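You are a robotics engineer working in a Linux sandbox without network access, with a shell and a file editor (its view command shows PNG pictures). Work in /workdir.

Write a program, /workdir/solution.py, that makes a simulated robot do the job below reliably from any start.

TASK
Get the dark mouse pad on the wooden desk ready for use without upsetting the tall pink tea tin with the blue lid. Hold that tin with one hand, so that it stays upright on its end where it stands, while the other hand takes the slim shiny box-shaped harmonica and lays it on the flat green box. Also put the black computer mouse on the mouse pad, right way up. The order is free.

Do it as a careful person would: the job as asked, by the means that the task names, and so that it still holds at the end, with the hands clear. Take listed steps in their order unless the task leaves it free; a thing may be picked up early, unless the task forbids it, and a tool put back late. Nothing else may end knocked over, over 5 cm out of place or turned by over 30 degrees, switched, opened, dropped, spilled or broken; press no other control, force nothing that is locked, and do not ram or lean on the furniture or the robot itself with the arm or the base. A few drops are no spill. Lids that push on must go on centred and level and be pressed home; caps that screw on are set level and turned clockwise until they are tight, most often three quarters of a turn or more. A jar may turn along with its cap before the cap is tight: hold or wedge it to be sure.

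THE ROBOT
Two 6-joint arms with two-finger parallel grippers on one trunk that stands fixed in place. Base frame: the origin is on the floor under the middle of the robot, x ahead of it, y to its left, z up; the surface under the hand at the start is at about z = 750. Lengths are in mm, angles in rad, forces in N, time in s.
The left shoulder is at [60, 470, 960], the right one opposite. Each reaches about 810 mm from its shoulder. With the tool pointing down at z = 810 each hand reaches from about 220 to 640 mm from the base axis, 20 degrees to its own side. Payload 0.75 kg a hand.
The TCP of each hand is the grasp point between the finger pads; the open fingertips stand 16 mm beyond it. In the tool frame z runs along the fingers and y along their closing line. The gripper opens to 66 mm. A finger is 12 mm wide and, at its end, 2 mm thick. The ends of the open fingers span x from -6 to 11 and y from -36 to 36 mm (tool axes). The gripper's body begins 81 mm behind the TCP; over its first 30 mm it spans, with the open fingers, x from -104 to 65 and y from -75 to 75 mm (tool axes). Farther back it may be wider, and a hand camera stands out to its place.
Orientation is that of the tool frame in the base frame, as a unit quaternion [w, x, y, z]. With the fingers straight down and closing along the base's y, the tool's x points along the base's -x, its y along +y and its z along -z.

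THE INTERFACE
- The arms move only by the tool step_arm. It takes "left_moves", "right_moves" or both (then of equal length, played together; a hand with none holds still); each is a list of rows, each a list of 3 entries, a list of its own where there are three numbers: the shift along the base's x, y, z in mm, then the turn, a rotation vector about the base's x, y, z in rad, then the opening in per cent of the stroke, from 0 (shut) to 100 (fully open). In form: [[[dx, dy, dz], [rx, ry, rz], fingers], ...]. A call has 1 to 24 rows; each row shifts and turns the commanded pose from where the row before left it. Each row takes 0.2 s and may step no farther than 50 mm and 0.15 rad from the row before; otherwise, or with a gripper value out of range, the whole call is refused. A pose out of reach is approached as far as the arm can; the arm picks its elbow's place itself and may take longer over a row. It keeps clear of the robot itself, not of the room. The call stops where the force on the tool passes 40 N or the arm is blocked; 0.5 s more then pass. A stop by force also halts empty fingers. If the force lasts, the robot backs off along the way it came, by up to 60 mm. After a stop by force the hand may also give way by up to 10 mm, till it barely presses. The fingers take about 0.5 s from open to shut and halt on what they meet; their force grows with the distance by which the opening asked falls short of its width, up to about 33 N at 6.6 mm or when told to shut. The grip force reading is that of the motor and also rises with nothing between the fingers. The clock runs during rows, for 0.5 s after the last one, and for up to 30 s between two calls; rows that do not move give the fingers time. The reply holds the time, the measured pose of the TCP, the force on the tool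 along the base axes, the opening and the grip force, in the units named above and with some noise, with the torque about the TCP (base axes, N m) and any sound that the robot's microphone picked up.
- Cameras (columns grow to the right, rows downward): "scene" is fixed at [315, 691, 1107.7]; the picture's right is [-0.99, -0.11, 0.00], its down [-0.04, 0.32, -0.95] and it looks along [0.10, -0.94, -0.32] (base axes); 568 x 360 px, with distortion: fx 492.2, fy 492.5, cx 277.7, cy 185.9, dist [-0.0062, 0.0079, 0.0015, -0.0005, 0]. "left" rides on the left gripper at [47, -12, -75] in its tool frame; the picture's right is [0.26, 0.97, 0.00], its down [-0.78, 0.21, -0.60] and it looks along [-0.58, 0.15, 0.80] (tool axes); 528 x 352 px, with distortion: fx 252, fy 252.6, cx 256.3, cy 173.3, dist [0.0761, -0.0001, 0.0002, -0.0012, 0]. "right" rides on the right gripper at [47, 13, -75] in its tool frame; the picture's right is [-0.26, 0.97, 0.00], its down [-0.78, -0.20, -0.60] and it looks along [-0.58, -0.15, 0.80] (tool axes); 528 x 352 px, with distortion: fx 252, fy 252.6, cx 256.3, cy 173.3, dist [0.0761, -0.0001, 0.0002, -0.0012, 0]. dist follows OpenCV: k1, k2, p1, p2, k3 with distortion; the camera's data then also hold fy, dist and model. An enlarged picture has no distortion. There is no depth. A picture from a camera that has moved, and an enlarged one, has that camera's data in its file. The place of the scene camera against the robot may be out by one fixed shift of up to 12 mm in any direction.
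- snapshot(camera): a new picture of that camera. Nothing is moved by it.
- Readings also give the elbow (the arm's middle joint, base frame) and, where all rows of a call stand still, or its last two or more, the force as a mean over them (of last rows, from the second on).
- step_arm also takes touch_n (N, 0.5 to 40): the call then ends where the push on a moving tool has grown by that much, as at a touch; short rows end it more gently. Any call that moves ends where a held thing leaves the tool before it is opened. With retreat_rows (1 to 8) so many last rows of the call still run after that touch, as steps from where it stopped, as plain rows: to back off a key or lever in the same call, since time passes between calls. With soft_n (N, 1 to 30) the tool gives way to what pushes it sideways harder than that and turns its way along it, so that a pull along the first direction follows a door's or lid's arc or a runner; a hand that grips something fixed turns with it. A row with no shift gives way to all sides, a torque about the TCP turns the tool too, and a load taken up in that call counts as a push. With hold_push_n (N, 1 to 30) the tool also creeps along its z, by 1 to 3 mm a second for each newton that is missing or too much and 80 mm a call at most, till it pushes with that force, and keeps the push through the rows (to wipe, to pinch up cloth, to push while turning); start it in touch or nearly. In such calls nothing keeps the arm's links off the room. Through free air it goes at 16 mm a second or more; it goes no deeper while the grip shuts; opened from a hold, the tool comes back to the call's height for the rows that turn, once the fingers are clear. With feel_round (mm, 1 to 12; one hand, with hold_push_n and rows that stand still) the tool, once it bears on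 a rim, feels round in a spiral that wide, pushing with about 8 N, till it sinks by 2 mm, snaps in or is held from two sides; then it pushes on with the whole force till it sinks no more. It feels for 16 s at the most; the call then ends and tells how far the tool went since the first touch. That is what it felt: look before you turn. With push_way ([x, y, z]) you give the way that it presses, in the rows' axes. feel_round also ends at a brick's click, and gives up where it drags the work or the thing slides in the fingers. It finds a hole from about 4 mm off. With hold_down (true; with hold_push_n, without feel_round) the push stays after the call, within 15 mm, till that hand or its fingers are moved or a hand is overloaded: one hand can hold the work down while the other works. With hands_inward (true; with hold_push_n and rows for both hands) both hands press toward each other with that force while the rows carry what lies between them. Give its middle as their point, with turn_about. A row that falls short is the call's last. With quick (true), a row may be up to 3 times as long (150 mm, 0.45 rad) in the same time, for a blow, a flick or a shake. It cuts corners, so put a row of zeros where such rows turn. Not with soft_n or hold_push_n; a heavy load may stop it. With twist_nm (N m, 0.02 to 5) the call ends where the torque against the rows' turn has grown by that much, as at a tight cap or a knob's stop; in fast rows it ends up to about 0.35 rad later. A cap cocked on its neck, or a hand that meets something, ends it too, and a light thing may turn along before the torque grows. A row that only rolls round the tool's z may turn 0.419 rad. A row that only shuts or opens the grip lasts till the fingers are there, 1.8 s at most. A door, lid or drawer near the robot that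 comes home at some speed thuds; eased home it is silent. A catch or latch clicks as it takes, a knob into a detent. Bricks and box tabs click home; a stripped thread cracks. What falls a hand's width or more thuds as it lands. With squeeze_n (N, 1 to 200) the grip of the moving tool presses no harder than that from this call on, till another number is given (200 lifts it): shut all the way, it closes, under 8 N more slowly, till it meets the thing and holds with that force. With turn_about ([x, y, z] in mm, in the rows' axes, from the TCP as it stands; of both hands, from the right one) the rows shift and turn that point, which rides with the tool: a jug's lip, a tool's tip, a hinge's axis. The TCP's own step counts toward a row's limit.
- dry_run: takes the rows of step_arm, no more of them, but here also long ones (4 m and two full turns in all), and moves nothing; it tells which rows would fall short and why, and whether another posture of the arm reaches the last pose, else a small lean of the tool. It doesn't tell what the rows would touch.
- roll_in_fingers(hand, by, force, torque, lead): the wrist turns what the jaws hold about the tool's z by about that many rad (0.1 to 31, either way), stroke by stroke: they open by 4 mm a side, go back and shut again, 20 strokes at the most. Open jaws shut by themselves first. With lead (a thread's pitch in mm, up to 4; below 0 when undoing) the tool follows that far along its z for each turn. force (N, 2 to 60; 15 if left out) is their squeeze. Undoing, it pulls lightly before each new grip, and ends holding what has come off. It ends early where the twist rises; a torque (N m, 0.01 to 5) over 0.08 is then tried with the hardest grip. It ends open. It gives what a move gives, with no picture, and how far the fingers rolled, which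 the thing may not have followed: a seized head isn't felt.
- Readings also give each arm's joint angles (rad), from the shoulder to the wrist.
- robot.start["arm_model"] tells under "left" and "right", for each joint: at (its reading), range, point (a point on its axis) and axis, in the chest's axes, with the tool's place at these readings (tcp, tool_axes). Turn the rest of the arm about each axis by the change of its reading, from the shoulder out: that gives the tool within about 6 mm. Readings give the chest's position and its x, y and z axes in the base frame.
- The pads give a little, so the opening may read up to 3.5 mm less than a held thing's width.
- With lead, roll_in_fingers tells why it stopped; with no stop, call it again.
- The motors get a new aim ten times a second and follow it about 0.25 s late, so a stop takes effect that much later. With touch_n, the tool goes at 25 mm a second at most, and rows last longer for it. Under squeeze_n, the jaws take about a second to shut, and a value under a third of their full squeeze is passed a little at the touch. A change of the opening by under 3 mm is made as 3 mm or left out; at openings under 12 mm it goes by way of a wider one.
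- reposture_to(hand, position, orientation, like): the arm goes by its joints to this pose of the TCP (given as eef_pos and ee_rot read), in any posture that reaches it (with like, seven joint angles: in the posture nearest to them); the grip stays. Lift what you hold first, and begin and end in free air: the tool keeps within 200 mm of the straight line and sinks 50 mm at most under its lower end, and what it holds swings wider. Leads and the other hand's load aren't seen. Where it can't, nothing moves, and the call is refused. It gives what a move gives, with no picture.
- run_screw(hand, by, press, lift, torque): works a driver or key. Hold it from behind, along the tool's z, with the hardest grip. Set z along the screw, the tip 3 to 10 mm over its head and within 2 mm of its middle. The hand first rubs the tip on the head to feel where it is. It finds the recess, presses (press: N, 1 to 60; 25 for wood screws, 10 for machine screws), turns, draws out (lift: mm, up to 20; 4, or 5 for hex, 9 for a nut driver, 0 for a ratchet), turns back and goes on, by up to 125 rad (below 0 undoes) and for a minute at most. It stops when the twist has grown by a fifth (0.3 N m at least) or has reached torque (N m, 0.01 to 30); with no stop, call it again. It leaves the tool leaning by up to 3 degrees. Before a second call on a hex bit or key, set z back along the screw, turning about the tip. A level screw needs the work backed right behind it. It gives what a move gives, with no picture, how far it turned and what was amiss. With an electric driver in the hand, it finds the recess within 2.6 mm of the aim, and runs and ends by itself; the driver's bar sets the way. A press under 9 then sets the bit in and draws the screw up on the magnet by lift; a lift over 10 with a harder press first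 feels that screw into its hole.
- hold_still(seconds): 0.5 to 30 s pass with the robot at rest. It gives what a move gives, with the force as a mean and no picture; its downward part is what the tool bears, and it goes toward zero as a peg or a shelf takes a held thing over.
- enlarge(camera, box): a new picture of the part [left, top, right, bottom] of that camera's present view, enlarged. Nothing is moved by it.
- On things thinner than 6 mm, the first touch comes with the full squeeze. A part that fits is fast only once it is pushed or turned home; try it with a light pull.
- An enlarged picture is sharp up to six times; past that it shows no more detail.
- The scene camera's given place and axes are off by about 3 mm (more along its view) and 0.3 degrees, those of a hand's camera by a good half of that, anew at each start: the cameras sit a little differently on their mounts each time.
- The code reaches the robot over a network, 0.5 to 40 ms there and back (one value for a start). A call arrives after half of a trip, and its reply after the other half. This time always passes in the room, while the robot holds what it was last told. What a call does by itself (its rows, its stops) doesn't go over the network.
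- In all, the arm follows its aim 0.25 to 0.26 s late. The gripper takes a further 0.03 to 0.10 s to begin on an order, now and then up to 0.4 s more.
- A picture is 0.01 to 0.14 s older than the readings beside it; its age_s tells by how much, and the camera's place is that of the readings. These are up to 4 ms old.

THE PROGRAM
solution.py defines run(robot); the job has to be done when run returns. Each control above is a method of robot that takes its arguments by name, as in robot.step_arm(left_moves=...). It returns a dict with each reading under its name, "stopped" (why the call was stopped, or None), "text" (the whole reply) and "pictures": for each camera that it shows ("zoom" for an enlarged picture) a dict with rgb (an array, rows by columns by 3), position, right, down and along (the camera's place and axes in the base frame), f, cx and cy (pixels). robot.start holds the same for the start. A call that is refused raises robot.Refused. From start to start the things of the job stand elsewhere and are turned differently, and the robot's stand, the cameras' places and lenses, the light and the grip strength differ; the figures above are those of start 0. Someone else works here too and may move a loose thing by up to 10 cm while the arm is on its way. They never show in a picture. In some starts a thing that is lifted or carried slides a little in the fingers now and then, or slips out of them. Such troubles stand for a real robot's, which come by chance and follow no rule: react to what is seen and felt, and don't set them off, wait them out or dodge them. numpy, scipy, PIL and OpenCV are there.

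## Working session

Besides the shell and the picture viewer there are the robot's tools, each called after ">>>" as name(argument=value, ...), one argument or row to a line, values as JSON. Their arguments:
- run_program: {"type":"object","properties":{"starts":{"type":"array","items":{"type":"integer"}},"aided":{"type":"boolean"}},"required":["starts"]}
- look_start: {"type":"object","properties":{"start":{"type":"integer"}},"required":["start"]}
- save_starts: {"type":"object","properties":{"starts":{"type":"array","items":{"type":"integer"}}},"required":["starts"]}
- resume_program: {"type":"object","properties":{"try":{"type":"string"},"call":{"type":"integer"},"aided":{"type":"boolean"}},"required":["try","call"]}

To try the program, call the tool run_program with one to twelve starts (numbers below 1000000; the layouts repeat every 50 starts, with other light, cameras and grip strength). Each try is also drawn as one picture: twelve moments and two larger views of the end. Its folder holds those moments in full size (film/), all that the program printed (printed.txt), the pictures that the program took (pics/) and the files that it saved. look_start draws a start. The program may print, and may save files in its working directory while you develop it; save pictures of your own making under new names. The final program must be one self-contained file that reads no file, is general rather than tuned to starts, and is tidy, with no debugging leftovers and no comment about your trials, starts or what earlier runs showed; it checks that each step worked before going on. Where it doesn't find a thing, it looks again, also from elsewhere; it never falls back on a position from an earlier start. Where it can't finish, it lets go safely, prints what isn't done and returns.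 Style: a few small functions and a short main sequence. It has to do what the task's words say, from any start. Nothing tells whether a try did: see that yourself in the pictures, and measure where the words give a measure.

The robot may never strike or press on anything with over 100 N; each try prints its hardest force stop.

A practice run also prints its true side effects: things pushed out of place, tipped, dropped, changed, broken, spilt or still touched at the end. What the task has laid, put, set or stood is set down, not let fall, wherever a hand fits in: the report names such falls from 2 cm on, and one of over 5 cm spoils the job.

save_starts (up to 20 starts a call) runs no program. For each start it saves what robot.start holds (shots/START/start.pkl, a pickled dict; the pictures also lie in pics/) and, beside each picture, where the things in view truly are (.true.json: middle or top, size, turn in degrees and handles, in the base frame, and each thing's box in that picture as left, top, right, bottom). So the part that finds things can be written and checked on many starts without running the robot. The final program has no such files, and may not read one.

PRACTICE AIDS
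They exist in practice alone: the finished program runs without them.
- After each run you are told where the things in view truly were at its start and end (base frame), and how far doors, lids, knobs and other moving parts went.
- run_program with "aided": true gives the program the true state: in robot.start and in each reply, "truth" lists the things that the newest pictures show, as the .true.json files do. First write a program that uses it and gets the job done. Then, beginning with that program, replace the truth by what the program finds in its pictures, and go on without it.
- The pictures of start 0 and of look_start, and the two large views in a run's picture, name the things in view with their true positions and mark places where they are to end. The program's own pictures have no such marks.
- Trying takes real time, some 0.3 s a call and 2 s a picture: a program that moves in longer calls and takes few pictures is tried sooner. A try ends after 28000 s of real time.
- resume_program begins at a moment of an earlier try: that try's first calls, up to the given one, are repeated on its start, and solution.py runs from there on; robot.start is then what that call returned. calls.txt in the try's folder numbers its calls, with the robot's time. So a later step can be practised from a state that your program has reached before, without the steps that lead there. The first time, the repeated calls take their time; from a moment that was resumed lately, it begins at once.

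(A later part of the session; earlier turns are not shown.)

```bash
cd /workdir; cat src/p5_skills.py
```

```text
# ---------------------------------------------------------------- holding the tin

def crowding(arm, q, places, wanted, **options):
    """The cost of postures (first axis: stages of a move) that are close to things or stretched out."""
    return (np.maximum(wanted - arm.clearance(q, places, low=True, **options).min(0), 0)**2 / 8
            + 8 * np.maximum(.8 - q[..., 2].min(0), 0))


def in_view(R, p, back):
    """A pose drawn back and toward the camera's side, so that the camera shows what was between the fingers."""
    return R, p + back * (.9 * R[..., 0] - R[..., 2])


TIN_SPAN = 54.


def tin_grip(place, v, back=0, up=0):
    """The tin is wider than the gripper opens, so one fingertip goes on its lid and one against its wall.

    v holds the wall, the lean toward it, the lean along it and the side of the camera.
    """
    wall, lean, sideways, flip = v.T
    facing = rot(2, place[3] + np.pi / 2 * np.floor(wall))
    R = facing @ rot(1, -lean) @ rot(0, sideways) @ rot(2, np.sign(flip) * np.pi / 2) @ DOWN
    half, corner = TIN_SPAN / 2 + 1, 6 * np.abs(np.sin(sideways))
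    inward = half * np.cos(lean) - corner * np.sin(lean) - SIZE['tin'][0] / 2 + 1.5 - back
    height = SIZE['tin'][2] - half * np.sin(lean) + corner * np.cos(lean) + up
    return R, place[:3] + apply(facing, np.stack([inward, 0 * inward, height], -1)) - R @ FINGERTIP


def before_tin(place, v):
    """A pose above the lid from which the camera shows the whole tin."""
    return in_view(*tin_grip(place, v, 20, 30), 45)


def plan_tin_grip(desk, arm, working):
    """Chooses a grip on the tin that leaves the other arm room for the joint angles at which it is to work."""
    def cost(v):
        q = np.stack([joints_for(arm.side, *pose(desk.places['tin'], v)) for pose in (tin_grip, before_tin)])
        return (crowding(arm, q, desk.without('tin'), 25) + ((v[:, 1] - .62) / .15)**2 + (v[:, 2] / .4)**2
                + crowding(arm, q[:1], desk.without('tin'), 50, other_q=working) / 10)

    best, least = optimise(cost, [0, .5, -.8, -1], [3.99, .85, .8, 1], 2500)
    note('tin grip', best, least)
    return best


def holds_tin(arm):
    return arm.bearing and arm.read('grip_width') > TIN_SPAN - 9 and arm.read('finger_force') > 2


def hold_tin(desk, arm, working):
    """Steadies the tin with one hand and leaves that hand pressing on it."""
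    let_go_of_tin(arm)
    desk.rest(arm.other)
    for _ in range(4):
        v, arm.opening = plan_tin_grip(desk, arm, working), STROKE
        arm.travel(joints_for(arm.side, *before_tin(desk.places['tin'], v)), desk.places)
        arm.settle(*before_tin(desk.places['tin'], v), 8)
        if desk.still_there('tin', View(arm)):
            tin, arm.opening = desk.places['tin'], TIN_SPAN
            arm.settle(*tin_grip(tin, v, 10, 20), 3)
            arm.settle(*tin_grip(tin, v, 5, 9), 2)
            arm.follow([joints_for(arm.side, *tin_grip(tin, v, 0, 5))], 3)
            sunk, arm.bearing = arm.press(18), 14
            note('pressed', sunk, arm.pose()[1] - tin_grip(tin, v)[1], arm.read('wrist_force'), arm.read('grip_width'))
            for squeeze in (13, 7):
                arm.grip(TIN_SPAN - 10, squeeze_n=squeeze)
            note('held', arm.pose()[1] - tin_grip(tin, v)[1], arm.read('wrist_force'), arm.read('grip_width'), arm.read('finger_force'))
            if sunk < 13 and length(arm.pose()[1] - tin_grip(tin, v)[1]) < 10 and holds_tin(arm):
                tin[:3] += 3 * rot(2, tin[3] + np.pi / 2 * np.floor(v[0]))[:, 0]  # it gives way to the squeeze
                return
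            let_go_of_tin(arm)
        desk.find_again('tin', arm)
    raise Trouble('the tin could not be held')


def let_go_of_tin(arm):
    if arm.bearing:
        note('tin after', arm.pose()[1], arm.read('wrist_force'), arm.read('grip_width'), arm.read('finger_force'))
        arm.bearing = 0
        arm.grip(STROKE)
        R, p = arm.pose()
        arm.settle(R, p + 25 * UP - 12 * R[:, 2], 6)
        arm.settle(R, p + 50 * UP - 30 * R[:, 2], 8)


# ---------------------------------------------------------------- picking up

GOAL = {'harmonica': 'box', 'mouse': 'pad'}
OPENING = {'harmonica': 54., 'mouse': STROKE}
# The range of a grasp (the camera's side, pitch, roll, skew, place along the thing), and its usual spread.
# The mouse is widest at its base, and is taken there, level, just behind its side buttons.
GRASPS = {'harmonica': ([-1, -1.1, -.45, -.7, -40], [1, 1.1, .45, .7, 40], [np.inf, .7, .3, .5, 28]),
          'mouse': ([-1, -1, -.15, -.02, -13], [1, 1, .02, .02, -12], [np.inf, .6, .08, .25, np.inf])}


def grasp_pose(name, place, v, up=0, back=0):
    """The tool's pose across a thing; higher up it keeps a little to the left, clear of the mouse's side buttons."""
    flip, pitch, roll, skew, along = v.T
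    across = rot(2, place[..., 3] + skew)
    R = across @ rot(0, roll) @ rot(1, pitch) @ rot(2, np.pi * (flip > 0)) @ DOWN
    tips = np.stack([-8 * np.sin(pitch), np.full_like(pitch, up / 10),
                     2.5 + (OPENING[name] / 2 + 2) * np.abs(np.sin(roll)) + 6 * np.abs(np.sin(pitch)) + up], -1)
    middle = place[..., :3] + along[..., None] * rot(2, place[..., 3])[..., 0]
    return in_view(R, middle + apply(across, tips) - R @ FINGERTIP, back)


def spots(desk, name, v):
    """Places well within a thing's goal, by two numbers from -1 to 1 and the yaw; the box has only its middle."""
    goal = GOAL[name]
    extent = np.abs(SHAPE[name] @ rot(2, desk.places[goal][3] - v[:, 2])).max(1)[:, :2]
    own = v[:, :2] * (np.array(SIZE[goal][:2]) / 2 - extent - 12) * (goal == 'pad')
    return np.c_[placed(np.c_[own, np.full(len(v), SIZE[goal][2])], desk.places[goal]), v[:, 2]]


def least_pitch(desk, name):
    """How far the hand has to lean to reach a free spot of a thing's goal."""
    rest = desk.without(name, GOAL[name])

    def cost(v):
        spot = spots(desk, name, v)
        q = joints_for('right', *grasp_pose(name, spot, np.pad(v[:, 3:], ((0, 0), (0, 3)))))
        tight = np.maximum(SIZE[name][0] / 2 + 10 - room_distance(spot[:, :3] + 20 * UP, rest), 0)
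        return crowding(desk.right, q[None], rest, 20) + tight + 2 * v[:, 4] + (v[:, :2]**4).sum(1)

    return optimise(cost, [-1, -1, -4, -1, 0], [1, 1, 4, 1, 1])[0][4]


def plan_grasp(desk, name, place, pitch=0, effort=(3000, 8), **options):
    """The best grasp of a thing at place with at least that pitch, and its cost."""
    low, high, usual = GRASPS[name]
    rest = desk.without(name, 'box' if place[2] >= BOX_TOP else None)

    def cost(v):
        q = np.stack([joints_for('right', *grasp_pose(name, place, v, *away)) for away in ((0, 0), (30, 0), (25, 45))])
        off_end = np.abs(v[:, 4]) + SIZE[name][1] / 2 * np.abs(np.tan(v[:, 3])) + 11 - SIZE[name][0] / 2
        return (crowding(desk.right, q, rest, 12, opening=OPENING[name], **options) + np.maximum(off_end, 0)**2
                + (np.maximum(pitch - np.abs(v[:, 1]), 0) / .04)**2 + ((v / usual)**2).sum(1))

    return optimise(cost, low, high, *effort)


# Where along a thing it may be pushed: at its ends to turn it, at its middle to shift it.
# On the mouse these points are clear of the side buttons.
PUSH_POINTS = {'harmonica': (-38, 0, 38), 'mouse': (-42, -18, 42)}


def pushed(name, place, along, travel):
    """Where a thing gets whose point along is pushed across it by travel mm."""
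    lever, gyration = along * (abs(along) > 20), .35 * SIZE[name][0]
    angle, shift = travel * np.array([lever, gyration**2]) / (lever**2 + gyration**2)
    return place + np.r_[shift * rot(2, place[3] + angle / 2)[:, 1], angle]


def overhang(R, ahead):
    """The angle by which the shut fingers, which widen toward the hand, lean over what they push ahead."""
    edges = np.array([(x, y, -1) for x in (-.38, .19) for y in (-.43, .43)]) @ np.swapaxes(R, -1, -2)
    return np.arctan2(edges @ ahead, edges[..., 2]).max(-1)


def push_pose(name, place, along, travel, w, share, gap=0, up=0, back=0):
    """The pose of the shut fingers at a share of a push; w holds their azimuth, lean, roll and height.

    Fingers that lean over the thing meet it above their tips.
    """
    side, R, now = -np.sign(travel), aimed(*w.T[:3]), pushed(name, place, along, share * travel)
    midway = rot(2, (place[3] + now[3]) / 2)
    run = R[..., 2] @ midway / -R[..., 2, 2:]
    slope = np.tan(np.clip(overhang(R, -side * midway[:, 1]), 0, 1.2))[..., None]
    apart = np.abs(SHAPE[name][:, 0] - along)
    section = SHAPE[name][apart < apart.min() + 8]
    rise = section[:, 2] - w[..., 3:]
    flanks = section[:, 1] + np.where(rise > 0, slope, 1) * rise + 4 * np.hypot(1, slope)
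    met_at = np.maximum(section[flanks.argmax(-1), 2] - w[..., 3], 0)
    tip = np.stack([along + run[..., 0] * met_at, side * (flanks.max(-1) + gap), w[..., 3] + up], -1)
    contact = np.array([along, side * SIZE[name][1] / 3, 0])
    return in_view(R, placed(tip, place) + placed(contact, now) - placed(contact, place) - R @ FINGERTIP, back)


def free_room(desk, name, place):
    """The gap from a thing at place to the nearest thing that it could run into."""
    edge = placed(SHAPE[name] * (1, 1, 0) + UP, place)
    to_pad = thing_distance(edge, 'pad', desk.places['pad']).min() if place[2] < PAD_TOP else np.inf
    return min((room_distance(placed(core(name)[:, :3], place), desk.without(name)) - core(name)[:, 3]).min(), to_pad)


def plan_push(desk, arm, name, along, travel, limit):
    """The best way to make a push, and its cost, if that may be under limit."""
    place, body = desk.places[name], arm_balls(0)[:-20]
    way = [pushed(name, place, along, share * travel) for share in (0, .3, .6, 1)]
    ahead = np.sign(travel) * rot(2, way[2][3])[:, 1]

    def cost(w):
        poses = [push_pose(name, place, along, travel, w, *stage) for stage in ((0, 10, 45), (0, 10), (.6,), (1,))]
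        q, (R, p) = np.stack([joints_for(arm.side, *pose) for pose in poses]), poses[0]
        sight = apply(np.swapaxes(R, 1, 2), place[:3] - p) - arm.mount[1]
        from_body = np.min([thing_distance(centres, name, at) - body[:, 4]
                            for centres, at in zip(ball_centres(arm.side, q[1:], body), (place, *way[2:]))], (0, 2))
        over_buttons = (name == 'mouse' and along > 0) * 30 + 1
        return (crowding(arm, q, desk.without(name), 10, opening=0) + np.maximum(8 - from_body, 0)**2 / 8
                + 5 * np.maximum(.9 - sight @ arm.mount[0][:, 2] / length(sight), 0)
                + (np.maximum(overhang(R, ahead) - .85, 0) / .1)**2
                + over_buttons * np.maximum(-R[:, :, 2] @ ahead, 0) + w[:, 1]**2 + (w[:, 3] / 20)**2)

    gaps = [free_room(desk, name, at) for at in way]
    total = max(min(gaps[0], 12) - min(gaps), 0)**2 / 8 + (travel / 70)**2
    if total > min(limit, 12):
        return None, np.inf
    w, least = optimise(cost, [-2, 0, -4, 8], [2, 1.1, 4, .6 * SIZE[name][2]], 600, 6)
    return w, total + least


def hardship(cost):
    """A grasp's cost on the scale of pushes; from 16 on the hand may brush something."""
    return 4 * np.log1p(cost / 3) + 12 * (cost > 16)


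def best_push(desk, arm, name, pitch, limit):
    """The push that, with the right hand's grasp to follow, costs least; None if none costs under limit."""
    best = None
    for along, travel in product(PUSH_POINTS[name], (-38, 38, -70, 70, -54, 54, -90, 90, -22, 22)):
        w, cost = plan_push(desk, arm, name, along, travel, limit)
        if cost < limit:
            after = pushed(name, desk.places[name], along, travel)
            cost += hardship(plan_grasp(desk, name, after, pitch, (600, 5))[1])
        if cost < limit:
            best, limit = (along, travel, w), cost
    note('shove', best, limit)
    return best


def approach(desk, arm, name, pose):
    """Brings the open hand to a pose over a thing; tells whether the thing is still there.

    If the view from that pose leaves it in doubt, a look from above decides.
    """
    arm.opening, before = STROKE, placed(SHAPE[name], desk.places[name])
    for confirmed in (False, True):
        arm.travel(joints_for(arm.side, *pose), desk.places)
        arm.settle(*pose, 8)
        if confirmed or desk.still_there(name, View(arm)):
            return True
        desk.locate(name, arm)
        if length(placed(SHAPE[name], desk.places[name]) - before).max() > 10:
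            return False


def back_off(arm, opening):
    """Stops bearing down, opens the fingers and lifts them clear."""
    arm.follow([arm.joints()])
    arm.grip(opening)
    arm.load = NO_LOAD
    R, p = arm.pose()
    arm.settle(R, p + 50 * UP, 8, 10)


def push(desk, arm, name, along, travel, w):
    def pose(*stage):
        return push_pose(name, desk.places[name], along, travel, w, *stage)

    if approach(desk, arm, name, pose(0, 10, 45)):
        arm.grip(0, squeeze_n=10)
        arm.settle(*pose(0, 10, 35), 4)
        if arm.settle(*pose(0, 10), 2.5, 8):
            arm.follow([joints_for(arm.side, *pose(*stage)) for stage in [*np.linspace(0, 1, 8)[:, None], (1, 8)]], 6)
            desk.places[name] = pushed(name, desk.places[name], along, travel)
        back_off(arm, 0)
        arm.grip(STROKE)


def holds(arm, name):
    return {'harmonica': 19 < arm.read('grip_width') < 42, 'mouse': 52 < arm.read('grip_width') < 65}[name]


def grasp(desk, name, v):
    """Takes a thing with the right hand, fingertips on the desk; tells whether it is held."""
    arm = desk.right
    if not approach(desk, arm, name, grasp_pose(name, desk.places[name], v, 25, 45)):
        return False
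    arm.opening = OPENING[name]
    arm.settle(*grasp_pose(name, desk.places[name], v, 30), 3)
    arm.settle(*grasp_pose(name, desk.places[name], v, 18), 2, 8)
    down = arm.settle(*grasp_pose(name, desk.places[name], v, 2), 3, 5)
    if down:
        arm.press(13)
        note('down', (arm.pose()[1] - grasp_pose(name, desk.places[name], v)[1]) @ rot(2, desk.places[name][3]), arm.read('wrist_force'))
        for opening in (44, 36) if abs(v[2]) > .15 else ():  # a rolled hand has to sink as it shuts
            arm.grip(opening, squeeze_n=8)
            arm.press(13)
            note('sunk', (arm.pose()[1] - grasp_pose(name, desk.places[name], v)[1]) @ rot(2, desk.places[name][3]), arm.read('wrist_force'), arm.read('grip_width'))
        arm.grip(0, squeeze_n=30)
        note('closed', arm.read('grip_width'), arm.read('finger_force'), (arm.pose()[1] - grasp_pose(name, desk.places[name], v)[1])[2])
        if holds(arm, name):
            return True
    back_off(arm, OPENING[name])
    return False


def pick(desk, name):
    """Grasps a thing, or only turns it if it lies badly for the hand; gives the load, if there is one."""
    pitch = least_pitch(desk, name)
    v, cost = plan_grasp(desk, name, desk.places[name], pitch)
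    note('grasp', name, pitch, v, cost)
    if cost > 7 and (best := best_push(desk, desk.right, name, pitch, hardship(cost))):
        return push(desk, desk.right, name, *best)
    if cost > 30:
        raise Trouble(f'the {name} lies where the hand cannot take it')
    return Load(desk, name, v) if grasp(desk, name, v) else None


# ---------------------------------------------------------------- carrying and setting down

CARRY_HEIGHT = 782.


class Load:
    """A thing in the right hand, which has squared it up. Its place has a fifth number: its roll."""

    def __init__(self, desk, name, v):
        self.desk, self.name, self.arm = desk, name, desk.right
        (R, p), held = self.arm.pose(), np.array([v[4], 0, SIZE[name][2] / 2])
        self.R = grasp_pose(name, np.zeros(4), v * (1, 1, 0, 0, 1))[0]
        self.p = held - self.R @ ((placed(held, desk.places[name]) - p) @ R * (1, 0, 1))
        self.arm.load = np.array([(4, *(ball[:3] - self.p) @ self.R, ball[3]) for ball in core(name)])
        del desk.places[name]

    def place(self):
        R, p = self.arm.pose()
        M = R @ self.R.T
        return np.r_[p - M @ self.p, np.arctan2(M[1, 0], M[0, 0]), np.arcsin(M[2, 1])]

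    def joints(self, place):
        turned = rot(2, place[..., 3]) @ rot(0, place[..., 4])
        return joints_for('right', turned @ self.R, place[..., :3] + turned @ self.p)

    def plan(self):
        """A low way over the desk to a free spot of the goal (on the box: along a diagonal)."""
        goal, start = GOAL[self.name], self.place()
        rest, opening = self.desk.without(goal), OPENING[self.name]
        start[2] = CARRY_HEIGHT

        def ways(v):
            spot = np.c_[spots(self.desk, self.name, v[:, :3] + (0, 0, start[3])), np.zeros(len(v))]
            end = np.where(np.arange(5) == 2, CARRY_HEIGHT, spot)
            via = (start + end) / 2 + v[:, 3:]
            return np.concatenate([np.linspace(start + 0 * end, via, 6), np.linspace(via, end, 6)[1:], [spot]])

        def cost(v):
            way = ways(v)
            q = self.joints(way)
            return (crowding(self.arm, q[1:2], rest, 8, opening=opening)
                    + crowding(self.arm, q[2:], rest, 16, opening=opening)
                    + crowding(self.arm, q[-1:], rest, 35, opening=opening) / 20 + (np.diff(q, axis=0)**2).sum((0, 2))
                    + 2.5 * (v[:, :2]**4).sum(1) + length(v[:, 3:5]) / 100 + v[:, 5] / 8 + (v[:, 6:]**2).sum(1)
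                    + 8 * (goal == 'box') * np.cos(2 * (way[-1, :, 3] - self.desk.places[goal][3]))**2)

        best, least = optimise(cost, [-1, -1, -3.3, -150, -150, 0, -1, -.3], [1, 1, 3.3, 150, 150, 40, 1, .3], 1000, 10)
        note('carry', best, least)
        if least > 60:
            raise Trouble(f'there is no way for the {self.name} to the {goal}')
        return ways(best[None])[:, 0]

    def carry(self):
        """Goes to above the goal as last seen; gives the spot on it, or None if the thing has slipped out."""
        way = self.plan()
        for stretch, pace in ((way[:1], 8), (way[1:6], 18), (way[6:-1], 18)):
            now = self.place()
            now[3] += np.round((stretch[0, 3] - now[3]) / (2 * np.pi)) * 2 * np.pi
            self.arm.follow(self.joints(densely([now, *stretch], 4)), pace)
            if not holds(self.arm, self.name):
                return None
        return way[-1]

    def set_down(self, spot=None):
        """Lowers the thing by the soft shoulder till it rests on the spot, or on what is under it, and lets go."""
        spot = self.place() if spot is None else spot
        spot[2] = self.desk.height_under(self.name, spot[:2])
        if holds(self.arm, self.name):
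            above = self.joints(spot)
            above[1] -= 18 / length(spot[:3] - SHOULDER['right'])
            self.arm.settle(*tool_pose('right', above), 4)
            self.arm.press(self.place()[2] - spot[2] + 9)
        self.desk.places[self.name] = np.r_[self.place()[:2], spot[2], self.place()[3]]
        note('set', self.place() - spot, self.arm.read('wrist_force'), self.arm.read('grip_width'))
        back_off(self.arm, min(SIZE[self.name][1] + 14, STROKE))


def deliver(load):
    """Carries a load to its goal and sets it down, also if there turns out to be no way."""
    spot = None
    try:
        spot = load.carry()
    finally:
        load.set_down(spot)


def lies_on_goal(desk, name):
    goal = GOAL[name]
    own = (desk.places[name][:3] - desk.places[goal][:3]) @ rot(2, desk.places[goal][3])
    return (np.abs(own[:2]) < np.array(SIZE[goal][:2]) / 2 - {'box': 30, 'pad': 34}[goal]).all()


def bring(desk, name):
    """Brings a thing onto its goal, looking again and starting over after a push, a miss or a slip."""
    for _ in range(10):
        if name == 'harmonica' and not holds_tin(desk.left):
            v, _ = plan_grasp(desk, name, desk.places[name], other_q=REST['left'])
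            hold_tin(desk, desk.left, joints_for('right', *grasp_pose(name, desk.places[name], v, 20)))
        load = pick(desk, name)
        if load:
            deliver(load)
            desk.locate(GOAL[name], desk.right)
        desk.locate(name, desk.right)
        if lies_on_goal(desk, name):
            return
    raise Trouble(f'the {name} could not be brought onto the {GOAL[name]}')


# ---------------------------------------------------------------- the job

def turn_harmonica(desk):
    """Only the right hand reaches the box; if the harmonica lies badly for it, the left hand turns that first."""
    for _ in range(3):
        cost = plan_grasp(desk, 'harmonica', desk.places['harmonica'], other_q=REST['left'])[1]
        note('awkward', cost)
        best = cost > 12 and best_push(desk, desk.left, 'harmonica', 0, hardship(cost))
        if not best:
            return
        if holds_tin(desk.right):
            push(desk, desk.left, 'harmonica', *best)
            desk.locate('harmonica', desk.left)
        else:
            hold_tin(desk, desk.right, REST['left'])


def move_harmonica(desk):
    """Lays the harmonica on the box; whichever hand works on it, the other holds the tin."""
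    try:
        with suppress(Trouble):
            turn_harmonica(desk)
        let_go_of_tin(desk.right)
        bring(desk, 'harmonica')
    finally:
        for arm in (desk.right, desk.left):
            let_go_of_tin(arm)
    desk.rest(desk.left)
    desk.locate('tin', desk.right)


def move_mouse(desk):
    desk.rest(desk.left)
    bring(desk, 'mouse')


def check_harmonica(desk):
    """Looks whether the harmonica has stayed on the box, and puts it back if not."""
    for name in ('box', 'harmonica'):
        desk.locate(name, desk.right)
    if not lies_on_goal(desk, 'harmonica'):
        move_harmonica(desk)


def withdraw(desk):
    for arm in (desk.right, desk.left):
        desk.rest(arm)


def attempt(step, desk):
    """Runs a step; tells whether it worked, and prints why not."""
    try:
        step(desk)
        return True
    except (Trouble, desk.right.robot.Refused) as trouble:
        print(f"Not done: {step.__name__.replace('_', ' ')}, because {trouble}")
        return False


def run(robot):
    desk = Desk(robot)
    if attempt(Desk.survey, desk):
        if all([attempt(move_harmonica, desk), attempt(move_mouse, desk)]):
            attempt(check_harmonica, desk)
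        attempt(withdraw, desk)
```

```bash
cd /workdir; cat src/p2_arm.py; cat src/p4_survey.py
```

```text
# ---------------------------------------------------------------- moving an arm

STILL = (0 * UP, 0 * UP)
NO_LOAD = np.zeros((0, 5))


def usual_errors(side):
    """Columns: usual errors of an arm. Those of the joints shift the tool (three) or turn it about the TCP (three)."""
    q = joints_for(side, DOWN, np.array([420, np.sign(SHOULDER[side][1]) * 130, 880]))
    (R, p), (moved_R, moved_p) = tool_pose(side, q), tool_pose(side, q + np.eye(6) / 1000)
    usual = np.diag(np.repeat([1, 1, .004, 1.5], 3))
    usual[:6, :6] = np.linalg.inv(1000 * np.c_[(moved_p - p) / 4, turn_between(R, moved_R) / .035].T)
    return usual


class Arm:
    """One arm. Its joint angles and poses are the readings corrected by the calibration."""
    SLACK = .021  # the shoulder's friction gives way only once the command leads it by this angle

    def __init__(self, robot, side):
        self.robot, self.side, self.reading, self.opening = robot, side, robot.start, STROKE
        self.error = np.zeros(12)  # joint offsets, then turn and shift of the camera on its mount
        self.usual, self.other, self.lead, self.bearing, self.load = usual_errors(side), None, 0, 0, NO_LOAD
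        picture, (R, p) = robot.start['pictures'][side], self.pose()
        axes = np.array([picture['right'], picture['down'], picture['along']]).T
        self.mount = Rotation.from_matrix(R.T @ axes).as_matrix(), R.T @ (picture['position'] - p)

    def read(self, name):
        return np.array(self.reading[f'{self.side}_{name}'])

    def read_joints(self):
        return np.delete(self.read('joint angles'), 2) * JOINT_SIGNS[self.side]

    def joints(self):
        return self.read_joints() + self.error[:6]

    def pose(self):
        return tool_pose(self.side, self.joints())

    def step(self, rows, **options):
        """Plays rows of (shift, turn); tells whether all of them ran.

        A stop takes the lead from both arms, so an arm that is to keep bearing down takes that up again.
        """
        if self.other.bearing and not self.other.lead:
            self.other.press(self.other.bearing)
        parts = [int(max(length(shift) / 48, length(spin) / .14)) + 1 for shift, spin in rows]
        rows = [[(shift / count).tolist(), (spin / count).tolist(), 100 * float(self.opening) / STROKE]
                for (shift, spin), count in zip(rows, parts) for _ in range(count)]
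        for first in range(0, len(rows), 24):
            moves = {f'{self.side}_moves': rows[first:first + 24]}
            self.reading = self.other.reading = self.robot.step_arm(**moves, **options)
            if self.reading['stopped']:
                self.lead = self.other.lead = 0
                return False
        return True

    def follow(self, path, pace=28):
        """Goes through a list of joint angles, by about pace mm a row; tells whether nothing stopped it."""
        q = densely(np.vstack([self.joints(), *path]), .002) - self.error[:6]
        leads = list(accumulate(8 * np.diff(q[:, 1]), lambda lead, more: np.clip(lead + more, -self.SLACK, self.SLACK),
                                initial=self.lead))
        q[:, 1] += leads
        self.lead = leads[-1]
        R, p = tool_pose(self.side, q)
        time = np.r_[0, np.cumsum(np.maximum(length(np.diff(p, axis=0)), 250 * np.abs(np.diff(q, axis=0)).sum(1)))]
        marks = np.abs(time - np.linspace(0, time[-1], int(time[-1] / pace) + 2)[:, None]).argmin(1)
        return self.step([(p[b] - p[a], turn_between(R[a], R[b])) for a, b in zip(marks, marks[1:])] + [STILL])

    def settle(self, R, p, within, pace=14):
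        """Goes straight to a pose and makes up for what the soft joints leave short; tells whether it got there."""
        for _ in range(4):
            now_R, now_p = self.pose()
            if length(p - now_p) < within and length(turn_between(now_R, R)) < within / 75:
                break
            if not self.follow([joints_for(self.side, R, np.linspace(now_p, p, 6)[1:])], pace):
                break
        return length(p - self.pose()[1]) < 2 * within

    def press(self, depth):
        """Bears down by the soft shoulder alone, about half a newton a millimetre; tells how far the tool sank."""
        q, p = self.joints(), self.pose()[1]
        q[1] += depth / length(p - SHOULDER[self.side])
        if self.follow([q], 3):
            self.lead += q[1] - self.joints()[1]
        return p[2] - self.pose()[1][2]

    def grip(self, opening, **options):
        self.opening = opening
        return self.step([STILL] * 3, **options)

    def clearance(self, q, places, opening=STROKE, other_q=None, low=False):
        """Room in mm round the arm and its load at q; below zero also where a joint is beyond its limit.

        With low, the ends of the fingers and the load may come down to the desk.
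        """
        balls, other = np.vstack([arm_balls(opening), self.load]), arm_balls(STROKE)
        centres = ball_centres(self.side, q, balls)
        others = ball_centres(self.other.side, self.other.joints() if other_q is None else other_q, other)
        apart = np.sqrt(np.maximum((centres**2).sum(-1)[..., None] - 2 * centres @ others.T + (others**2).sum(-1), 0))
        gaps = np.minimum(room_distance(centres, places), (apart - other[:, 4]).min(-1) - 15) - balls[:, 4]
        above = (centres[..., 2] - balls[:, 4])[..., :-12 - len(self.load) if low else None] - PAD_TOP + 6
        joint_room = np.minimum(q - JOINT_LOW, JOINT_HIGH - q).min(-1)
        return np.minimum(np.minimum(gaps.min(-1), above.min(-1)), np.where(joint_room > 0, np.inf, 300 * joint_room))

    def travel(self, goal, places):
        """Goes round the obstacles to the joint angles goal; after a stop it first goes back a little."""
        for _ in range(3):
            path = densely([self.joints(), *route(self.joints(), goal, lambda q: self.clearance(q, places))], .03)
            if self.follow(path):
                return
            self.follow(path[length(path - self.joints()).argmin()::-1][:6], 14)
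        raise Trouble(f'the {self.side} arm is blocked')


def densely(path, step):
    return np.vstack([np.linspace(a, b, int(np.abs(b - a).max() / step) + 2) for a, b in zip(path, path[1:])])


def route(start, goal, clearance):
    """A short path in joint space, by two random trees; only its ends may pass close to things."""
    ends, spare = np.array([start, goal]), clearance(np.array([start, goal])) - 3

    def free_part(a, b):
        q = densely([a, b], .03)
        need = np.minimum(wanted, (spare + 40 * length(q[:, None] - ends)).min(1))
        return q[np.cumprod(clearance(q) >= need) > 0]

    def free(a, b):
        part = free_part(a, b)
        return len(part) and np.allclose(part[-1], b)

    wanted, trees = 30, [[[start]], [[goal]]]
    if free(start, goal):
        return [goal]
    for count in range(2400):
        wanted = 30 - count / 100
        tree, opposite = trees[count % 2], trees[1 - count % 2]
        aim = np.clip(start + (goal - start) * RNG.random() + RNG.normal(0, .5, 6), JOINT_LOW, JOINT_HIGH)
        branch = min(tree, key=lambda path: length(path[-1] - aim))
        part = free_part(branch[-1], aim)
        if len(part) > 2:
            tree.append(branch + [part[-2]])
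            other = min(opposite, key=lambda path: length(path[-1] - part[-2]))
            if free(part[-2], other[-1]):
                path = densely((tree[-1] + other[::-1])[::-1 if count % 2 else 1], .1)
                for _ in range(80):
                    a, b = sorted(RNG.choice(len(path), 2, replace=False))
                    if free(path[a], path[b]):
                        path[a:b + 1] = np.linspace(path[a], path[b], b + 1 - a)
                return path
    raise Trouble('there is no free way for the arm')


# ---------------------------------------------------------------- looking

def aimed(azimuth, lean, roll):
    """Tool axes that lean from straight down toward an azimuth and are rolled about the vertical."""
    return rot(2, azimuth) @ rot(1, -lean) @ rot(2, roll - azimuth) @ DOWN


def viewpoint(arm, target, distance, wrist_roll, places):
    """Joint angles from which the camera sees target over the fingers, as steeply as may be."""
    sight = arm.mount[0] @ [0, -.33, .94]
    blockers = {name: at for name, at in places.items() if name == 'room' or length(at[:2] - target[:2]) > 40}

    def joints(v):
        R = aimed(v[:, 0], v[:, 1], v[:, 2])
        eye = target - (R @ sight) * v[:, 3:]
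        return joints_for(arm.side, R, eye - R @ arm.mount[1]), eye

    def cost(v):
        q, eye = joints(v)
        hidden = np.minimum(room_distance(np.linspace(eye, target, 10)[:-1], blockers).min(0) - 25, 0)
        return (np.minimum(arm.clearance(q, places) - 35, 0)**2 / 10 + 10 * np.maximum(.85 - q[:, 2], 0)
                + hidden**2 / 100 + 12 * (1 - (eye[:, 2] - target[2]) / v[:, 3])
                + ((v[:, 3] - distance) / 60)**2 + 2 * (q[:, 5] - wrist_roll)**2)

    best, _ = optimise(cost, [-4, 0, -4, .7 * distance], [4, 1, 4, 1.3 * distance])
    return joints(best[None])[0][0]


LOOKOUT = np.array([255., -75, 1110])  # over the robot's own trunk
REST = {'left': np.array([.2, -.7, 2.1, 0, 1.6, 0]), 'right': np.array([1., -.6, 2.1, 0, 1.6, 0])}
# Views of the pad, by point looked at (pad's frame), distance and roll of the wrist.
SURVEY = {'right': [((0, -40), 400, 1.4), ((-60, -230), 330, .6), ((20, -40), 330, -.6), ((0, -20), 400, -1.7),
                    ((0, -200), 280, -2.6)],
          'left': [((0, 0), 400, 0), ((0, 20), 360, 1.5), ((0, 0), 330, -1.5)]}
PLAINLY_SEEN = {'pad': .4, 'box': .6, 'tin': .5, 'harmonica': .5, 'mouse': .38}


class Desk:
    """What the robot knows of the desk: where the things are, and the views that show them there."""

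    def __init__(self, robot):
        self.left, self.right = Arm(robot, 'left'), Arm(robot, 'right')
        self.left.other, self.right.other = self.right, self.left
        self.places, self.views = {}, []

    def without(self, *names):
        return {name: at for name, at in self.places.items() if name not in names}

    def height_under(self, name, xy):
        """The height of the surface that a thing at xy rests on."""
        for below, top in (('box', BOX_TOP), ('pad', PAD_TOP)):
            if name not in (below, 'pad') and below in self.places:
                if thing_distance(np.r_[xy, top - 1], below, self.places[below]) < 0:
                    return top
        return DESK

    def rest(self, arm):
        arm.travel(REST[arm.side], self.places)

    def suppose_pad(self, place):
        """Calibrates the right arm on a supposed pad; gives how well the views agree, the places and the errors."""
        places, self.right.error = {'pad': place}, np.zeros(12)
        for span in (45, 15):
            shift, self.right.error = align(self.views, places, span, loose=True)
            places['pad'] = places['pad'] + shift
        calibrate([self.left, self.right], self.views, places)
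        share = np.mean([Outline(view, 'pad', places['pad'], places).share for view in self.views])
        quality = fit('pad', places['pad'], self.views, places, 2)[1]
        note('pad', places['pad'], quality, share, length(self.right.error[:6]) / .05)
        return quality * min(share / .5, 1), places, self.right.error

    def find_pad(self):
        for way in (.6, .8, .4):
            self.views, self.right.error = [], np.zeros(12)
            for lean, roll in ((.3, 0), (.15, -.45), (.15, .5)):
                self.right.follow([joints_for('right', aimed(way, lean, way + roll), LOOKOUT)])
                self.views.append(View(self.right))
            found = map(self.suppose_pad, candidates('pad', DESK, self.views, (530, 110), (130, 190)))
            quality, places, error = max(found, key=lambda entry: entry[0])
            if quality > .62:
                self.places, self.right.error = places, error
                return
        raise Trouble('the mouse pad is not to be seen')

    def look_at(self, arm, target, distance, wrist_roll):
        arm.travel(viewpoint(arm, target, distance, wrist_roll, self.places), self.places)
        return View(arm)

    def plausible(self, name, place):
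        """A thing is in no other, and is not the stripe that is printed on the box."""
        rest = self.without(name)
        inside = name != 'pad' and room_distance(placed(core(name)[:, :3], place), rest).min() < 0
        stripe = place[2] >= BOX_TOP and abs(np.sin(2 * (place[3] - rest['box'][3]))) < .3
        return not (inside or stripe)

    def search(self, name, views):
        """Searches the pad and the desk beside it, favouring the last known place; tells whether the thing was seen."""
        found, rest = [], self.without(name)
        for at in candidates(name, PAD_TOP, views, self.places['room'][:2] + (-45, -85), (190, 250)):
            at[2] = self.height_under(name, at[:2])
            for heading in (0, np.pi) if name == 'mouse' else (0,):
                place, quality = fit(name, at + (0, 0, 0, heading), views, rest, 10)
                quality *= min(sum(line.share for line in outlines(name, place, views, rest)) / 1.5, 1)
                if quality > PLAINLY_SEEN[name] and self.plausible(name, place):
                    found.append((quality - length(place[:2] - self.places.get(name, place)[:2]) / 800, place))
        if found:
            self.places[name] = max(found, key=lambda entry: entry[0])[1]
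        note(f'search {name}', self.places.get(name), [round(float(f[0]), 2) for f in found])
        return bool(found)

    def survey(self):
        """Finds the pad, calibrates both arms on it and finds the things."""
        self.find_pad()
        for arm in (self.right, self.left):
            self.search('tin', self.views)
            self.rest(arm.other)
            for spot, distance, wrist_roll in SURVEY[arm.side]:
                self.views.append(self.look_at(arm, placed(np.r_[spot, 0.], self.places['pad']), distance, wrist_roll))
                calibrate([self.left, self.right], self.views, self.places)
        for name in ('tin', 'box', 'mouse', 'harmonica'):
            if not self.search(name, self.views):
                self.find_again(name, self.right)

    def find_again(self, name, arm):
        """Looks for a thing afresh, first where it was last, then over the whole desk."""
        spots = [placed(np.r_[spot, 0.], self.places['room']) for spot in ((0, -20), (-50, -230))] * 2
        if name in self.places:
            spots = [self.places[name][:3]] * 2 + spots
        views = []
        for count, spot in enumerate(spots):
            views.append(self.look_at(arm, spot, 320, (-.8, .8, -2, 2)[count % 4]))
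            if count % 2 and self.search(name, views):
                return
        raise Trouble(f'the {name} is not to be seen')

    def still_there(self, name, view):
        """Whether a close view shows the thing about where it was; if so, refines that across the line of sight."""
        before = self.places[name]
        place, quality = fit(name, before, [view], self.places, 14)
        move, sight = place - before, before[:3] - view.camera()[1]
        move[:2] -= sight[:2] * (move[:3] @ sight) / (sight @ sight)
        note(f'close {name}', place - before, move[:2], quality, Outline(view, name, before, self.places).share)
        if quality < PLAINLY_SEEN[name] or length(move[:2]) > 12:
            return False
        self.places[name] = before + move
        return True

    def locate(self, name, arm):
        """Looks at a thing that has been moved, or searches for it if it is not where it should be."""
        self.places[name][2] = self.height_under(name, self.places[name][:2])
        view = self.look_at(arm, self.places[name][:3], max(280, 1.4 * SIZE[name][0]), arm.joints()[5])
        if not self.still_there(name, view):
            self.find_again(name, arm)
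```

```bash
cd /workdir; cat src/p3_vision.py; cat src/x0_log.py; ls runs | tail -30
```

```text
# ---------------------------------------------------------------- finding things in pictures

def slab(name, corner, heights):
    """Corner points of a block with rounded upright edges."""
    angles = np.linspace(0, np.pi / 2, 5)
    quarter = np.array(SIZE[name][:2]) / 2 - corner + corner * np.c_[np.cos(angles), np.sin(angles)]
    return np.array([(sx * x, sy * y, z) for x, y in quarter for sx in (1, -1) for sy in (1, -1) for z in heights])


def mouse_shell():
    """Points on the mouse, front toward +x, from (x, half width, height) of its cross sections."""
    sections = [(-58.5, 4, 7), (-56, 12, 14), (-50, 20, 23), (-42, 25.3, 30), (-32, 28.5, 35), (-20, 29.8, 38),
                (-8, 29.5, 38), (8, 28.5, 37), (26, 27, 33), (44, 25.3, 26), (53, 24, 21), (58.5, 18, 15)]
    profile = [(1, .02), (1, .14), (.97, .45), (.85, .7), (.63, .9), (0, 1)]
    return np.array([(x, side * y * half, z * top)
                     for x, half, top in sections for y, z in profile for side in (1, -1)])


# Of the harmonica only the top cover shows: its sides mirror what it lies on.
SHAPE = {'pad': slab('pad', 9, [2]), 'box': slab('box', 1, [0, 11]), 'tin': slab('tin', 15, [1, 115]),
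         'harmonica': slab('harmonica', 1, [20]) * (.96, .9, 1), 'mouse': mouse_shell()}
RIM_HEIGHT = {'pad': 2, 'box': 9, 'tin': 112, 'harmonica': 20, 'mouse': 14}
# Weights on the logarithms of red, green and blue that make a thing stand out; some differ by what it lies on.
TINT = {'pad': (-1.3, 0, .2), 'box': (-2, 2, 0), 'tin': (-1, -1.5, 2.8), 'harmonica': (-1.7, -1.8, 3.7),
        'mouse': (-3.3, 0, 2.7)}
TINT_ON = {('mouse', DESK): (-1.5, 0, .7), ('harmonica', BOX_TOP): (0, -6, 5)}
FINGER = np.array([(x, y, z) for z, xs, ys in ((18, (-3, 12), (-1, 4)), (-58, (-30, 30), (5, 30)))
                   for x in xs for y in ys], float)


def sample(image, pixels):
    flat = pixels.reshape(len(pixels), -1, 2).astype(np.float32)
    return cv2.remap(image, flat, None, cv2.INTER_LINEAR).reshape(pixels.shape[:-1] + image.shape[2:])


class View:
    """A new picture from a hand's camera."""

    def __init__(self, arm):
        picture = arm.robot.snapshot(camera=arm.side)['pictures'][arm.side]
        self.arm, self.q = arm, arm.read_joints()
        self.focal = np.array([picture['f'], picture.get('fy', picture['f'])])
        self.centre, self.distortion = [picture['cx'], picture['cy']], picture.get('dist', np.zeros(5))
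        self.colour = np.log(cv2.GaussianBlur(picture['rgb'].astype(np.float32), (0, 0), .8) + 6)
        self.open = np.zeros(self.colour.shape[:2], np.float32)
        self.open[2:-2, 2:-2] = 1
        R, p = arm.pose()
        for side in (1, -1):
            finger = (FINGER + (0, arm.read('grip_width') / 2, 0)) * (1, side, 1)
            cv2.fillConvexPoly(self.open, cv2.convexHull(self.project(p + finger @ R.T).astype(np.int32)), 0)

    def camera(self, error=None):
        error = self.arm.error if error is None else error
        R, p = tool_pose(self.arm.side, self.q + error[:6])
        return R @ turn(error[6:9]) @ self.arm.mount[0], p + R @ (self.arm.mount[1] + error[9:])

    def project(self, points, error=None):
        R, eye = self.camera(error)
        ahead = (points - eye) @ R
        flat = ahead[..., :2] / np.maximum(ahead[..., 2:], 1)
        square = np.minimum((flat**2).sum(-1, keepdims=True), 2)
        return flat * (1 + self.distortion[0] * square + self.distortion[1] * square**2) * self.focal + self.centre

    def shows(self, points, blockers):
        """Which points are in the picture and hidden neither by the fingers nor by the blockers."""
        seen = sample(self.open, self.project(points)) > .99
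        if blockers:
            rays = points + np.geomspace(.01, .9, 14)[:, None, None] * (self.camera()[1] - points)
            seen &= room_distance(rays, blockers).min(0) > 2
        return seen

    def tinted(self, name, height):
        return self.colour @ np.float32(TINT_ON.get((name, height), TINT[name]))


def rim(flat, points, spacing):
    """Evenly spaced points round the hull of flat, with the hull's outward normals there."""
    hull = cv2.convexHull(flat.astype(np.float32), returnPoints=False).ravel()
    hull = np.r_[hull, hull[0]]
    sides = np.diff(flat[hull], axis=0)
    run = np.r_[0, np.cumsum(length(sides))]
    at = np.linspace(0, run[-1], int(np.clip(run[-1] / spacing, 24, 160)), endpoint=False)
    along = sides[np.searchsorted(run, at, 'right') - 1]
    return (np.array([np.interp(at, run, column) for column in points[hull].T]).T,
            along[:, ::-1] * (1, -1) / length(along)[:, None])


class Outline:
    """The visible outline of a thing in a view, and the contrast across it when moved out by OFFSETS pixels."""
    OFFSETS = np.arange(-50, 50.1, .5)

    def __init__(self, view, name, place, places):
        R, eye = view.camera()
        ahead = (placed(SHAPE[name], place) - eye) @ R
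        points, normals = rim(view.focal * ahead[:, :2] / np.maximum(ahead[:, 2:], 1), SHAPE[name], 5)
        blockers = {other: at for other, at in places.items() if other != name}
        seen = view.shows(placed(points, place), blockers) & (ahead[:, 2].min() > 20)
        self.view, self.name, self.place = view, name, place.copy()
        self.points, self.normals, self.share = points[seen], normals[seen], seen.mean()
        self.pixels = view.project(placed(self.points, place))
        if seen.any():
            lines = self.pixels[:, None] + self.OFFSETS[:, None] * self.normals[:, None]
            tint, clear = sample(view.tinted(name, place[2]), lines), sample(view.open, lines) > .99
            step = (np.roll(tint, 3, 1) - np.roll(tint, -3, 1)) * np.roll(clear, 3, 1) * np.roll(clear, -3, 1)
            self.contrast = np.tanh(step / .5)

    def shift(self, place, error=None):
        """How many pixels outward the outline of a thing at place lies."""
        return ((self.view.project(placed(self.points, place), error) - self.pixels) * self.normals).sum(-1)

    def edges(self, around, window):
        """The likeliest edge near the given offsets, and its strength."""
        weighted = self.contrast * np.exp(-.5 * ((self.OFFSETS - around[:, None]) / window)**2)
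        return self.OFFSETS[weighted.argmax(1)], np.maximum(weighted.max(1), 0)


def outlines(name, place, views, places):
    return [line for line in (Outline(view, name, place, places) for view in views) if line.share > .12]


def best_move(lines, steps, span):
    """The sum of steps, up to span times each, that gives the outlines most contrast; and that contrast.

    A step is a change of place (four numbers) and of the arm's errors (twelve).
    """
    slopes = np.vstack([np.array([line.shift(line.place + step[:4], line.view.arm.error + step[4:])
                                  for step in steps]).T for line in lines])
    contrast = cv2.GaussianBlur(np.vstack([line.contrast for line in lines]), (31, 1), .5 + span / 5)

    def cost(moves):
        columns = (moves @ slopes.T - Outline.OFFSETS[0]) * 2
        return -sample(contrast, np.dstack(np.broadcast_arrays(columns, np.arange(len(slopes))))).mean(1)

    move, least = optimise(cost, [-span] * len(steps), [span] * len(steps), *{3: (800, 4), 5: (4000, 8)}[len(steps)])
    return move @ steps, -least


def fit(name, place, views, places, reach):
    """Moves place by up to about reach mm to where the outline has most contrast; gives it and that contrast."""
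    steps = np.eye(16)[[0, 1, 3]] * [[1], [1], [1.6 / SIZE[name][0]]]
    for span in (reach, reach / 3, 2):
        lines = outlines(name, place, views, places)
        if not lines:
            return place, 0
        move, quality = best_move(lines, steps, span)
        place = place + move[:4]
    return place, quality


def candidates(name, height, views, middle, half):
    """The likeliest places of a thing in a patch of desk, from the views laid flat at the height of its rim."""
    cell = 6 if name == 'pad' else 3
    border = int(length(np.array(SIZE[name][:2])) / 2 / cell) + 2
    axes = [m + cell * np.arange(-int(h / cell) - border, int(h / cell) + border + 1) for m, h in zip(middle, half)]
    grid = np.stack(np.meshgrid(*axes, [height + RIM_HEIGHT[name]], indexing='ij'), -1)[:, :, 0]
    total, count = 0, .5
    for view in views:
        pixels = view.project(grid)
        seen = cv2.erode(np.uint8(sample(view.open, pixels) > .99), np.ones((5, 5)))
        slope = np.array(np.gradient(cv2.GaussianBlur(sample(view.tinted(name, height), pixels), (0, 0), .7)))
        total, count = total + seen * slope / np.hypot(np.hypot(*slope), .15), count + seen
    slope = np.array([cv2.GaussianBlur(part / count, (0, 0), 1) for part in total])
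    points, normals = rim(SHAPE[name][:, :2], SHAPE[name], 2 * cell)
    yaws = np.radians({'pad': np.arange(-9, 10, 3), 'box': np.arange(0, 90, 5), 'tin': np.arange(0, 90, 8),
                       'harmonica': np.arange(0, 180, 6), 'mouse': np.arange(0, 360, 8)}[name])
    rows, columns = np.array(grid.shape[:2]) - 2 * border
    score = np.zeros((len(yaws), rows, columns))
    for layer, R in zip(score, rot(2, yaws)):
        for (i, j), normal in zip(np.rint((points @ R.T)[:, :2] / cell).astype(int) + border, normals @ R[:2, :2].T):
            layer -= np.tensordot(normal, slope[:, i:i + rows, j:j + columns], 1)
    found = []
    for _ in range(4):
        k, i, j = np.unravel_index(score.argmax(), score.shape)
        found.append(np.array([axes[0][i + border], axes[1][j + border], height, yaws[k]]))
        score[:, max(i - 6, 0):i + 7, max(j - 6, 0):j + 7] = -np.inf
    return found


def landmarks(views, places):
    return [line for name in ('pad', 'tin') if name in places for line in outlines(name, places[name], views, places)]


def align(views, places, span, loose=False):
    """Roughly fits the landmarks to the views by a turn of the hand and, if loose, a shift of the pad."""
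    arm, lines = views[0].arm, landmarks(views, places)
    steps = np.r_[np.c_[np.zeros((3, 4)), arm.usual.T[3:6] / 14], np.eye(16)[:2 * loose]]
    move = best_move(lines, steps, span)[0] if lines else np.zeros(16)
    return move[:4], arm.error + move[4:]


def calibrate(arms, views, places):
    """Fits the arms' errors and the places of pad and tin to their edges in all views, of which the last is new."""
    rough = align(views[-1:], places, 40)[1]
    for window in (5, 3, 1.5):
        lines = landmarks(views, places)
        edges = [line.edges(line.shift(line.place, rough if window == 5 and line.view is views[-1] else None), window)
                 for line in lines]

        def unpack(v):
            return ({arm: arm.usual @ part for arm, part in zip(arms, np.split(v[:24], 2))},
                    {name: places[name] + (x, y, 0, yaw / 100)
                     for name, (x, y, yaw) in zip(('pad', 'tin'), np.split(v[24:], 2)) if name in places})

        def misfit(v):
            errors, moved = unpack(v)
            gaps = [(line.shift(moved[line.name], errors[line.view.arm]) - offset) * strength
                    for line, (offset, strength) in zip(lines, edges)]
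            gaps = np.concatenate([[], *gaps])
            return np.r_[gaps / (1 + (gaps / window * 2)**2)**.25 / 1.5, v[:24], v[24:] / 100, moved['pad'][3] / .02]

        first = np.concatenate([np.linalg.solve(arm.usual, arm.error) for arm in arms] + [np.zeros(6)])
        errors, moved = unpack(least_squares(misfit, first, max_nfev=12).x)
        arms[0].error, arms[1].error = errors.values()
        places.update(moved, room=moved['pad'])


# ---- development log
import pickle, time
np.set_printoptions(precision=2, suppress=True, linewidth=200)
LOG = {'views': [], 'notes': []}
def note(*a):
    LOG['notes'].append((len(LOG['views']), a)); open('notes.txt', 'a').write(' '.join(['[%d]' % len(LOG['views'])] + [('%.2f' % x if isinstance(x, (float, np.floating)) else str(x)) for x in a]) + '\n')
_init = View.__init__
def _logged(self, arm):
    robot = arm.robot; got = {}
    class Tap:
        def snapshot(s, camera):
            got['r'] = robot.snapshot(camera=camera); return got['r']
    arm.robot = Tap(); _init(self, arm); arm.robot = robot
    LOG['views'].append((arm.side, arm.read_joints(), arm.other.read_joints(), float(arm.read('grip_width')), got['r']['pictures'][arm.side]))
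    LOG.setdefault('state', []).append(({k: v.copy() for k, v in LOG['desk'].places.items()}, arm.error.copy(), got['r'].get('truth'), arm.reading['t']))
View.__init__ = _logged
_step = Arm.step
def _logstep(self, rows, **o):
    before = tool_pose(self.side, self.read_joints()); ok = _step(self, rows, **o); r = self.reading
    T = {t['name']: (t.get('centre', t.get('top')), t.get('yaw'), t.get('tilt')) for t in r.get('truth') or [] if t['name'] in ('tea tin', 'harmonica', 'wireless mouse', 'green string box', 'mouse pad')}
    T.update({t['name']: t['now'] for t in r.get('truth') or [] if abs(t.get('now', 0)) > .05})
    LOG.setdefault('steps', []).append(dict(side=self.side, t=r['t'], n=len(rows), shift=np.sum([a for a, b in rows], 0), spin=np.sum([b for a, b in rows], 0), before=before, after=tool_pose(self.side, self.read_joints()), pose=self.pose(), opening=self.opening, o=o, truth=T, views=len(LOG['views']),
        r={k: v for k, v in r.items() if k not in ('text', 'truth', 'pictures')}))
    if not ok: note('STOP', self.side, self.reading['t'], self.reading['stopped'][:100], self.read('wrist_force'), self.joints())
    return ok
Arm.step = _logstep
_dinit = Desk.__init__
def _d(self, robot):
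    _dinit(self, robot); LOG['desk'] = self
Desk.__init__ = _d
_run = run
def run(robot):
    try: _run(robot)
    except Trouble as e: print('TROUBLE', e); LOG['trouble'] = e
    finally:
        d = LOG['desk']
        pickle.dump((robot.start, None, None, LOG['views']), open('log.pkl', 'wb'))
        pickle.dump(LOG.get('steps'), open('steps.pkl', 'wb'))
        pickle.dump((LOG.get('state'), d.places, d.left.error, d.right.error), open('state.pkl', 'wb'))
028_start22
028_start26
028_start31
028_start32
028_start33
028_start37
029_start27
029_start29
030_start27
030_start29
031_start50
031_start51
031_start53
031_start55
031_start57
031_start62
031_start70
031_start79
032_start40
032_start41
032_start42
032_start43
032_start44
032_start45
032_start46
032_start47
032_start48
032_start49
033_start46
033_start48
```

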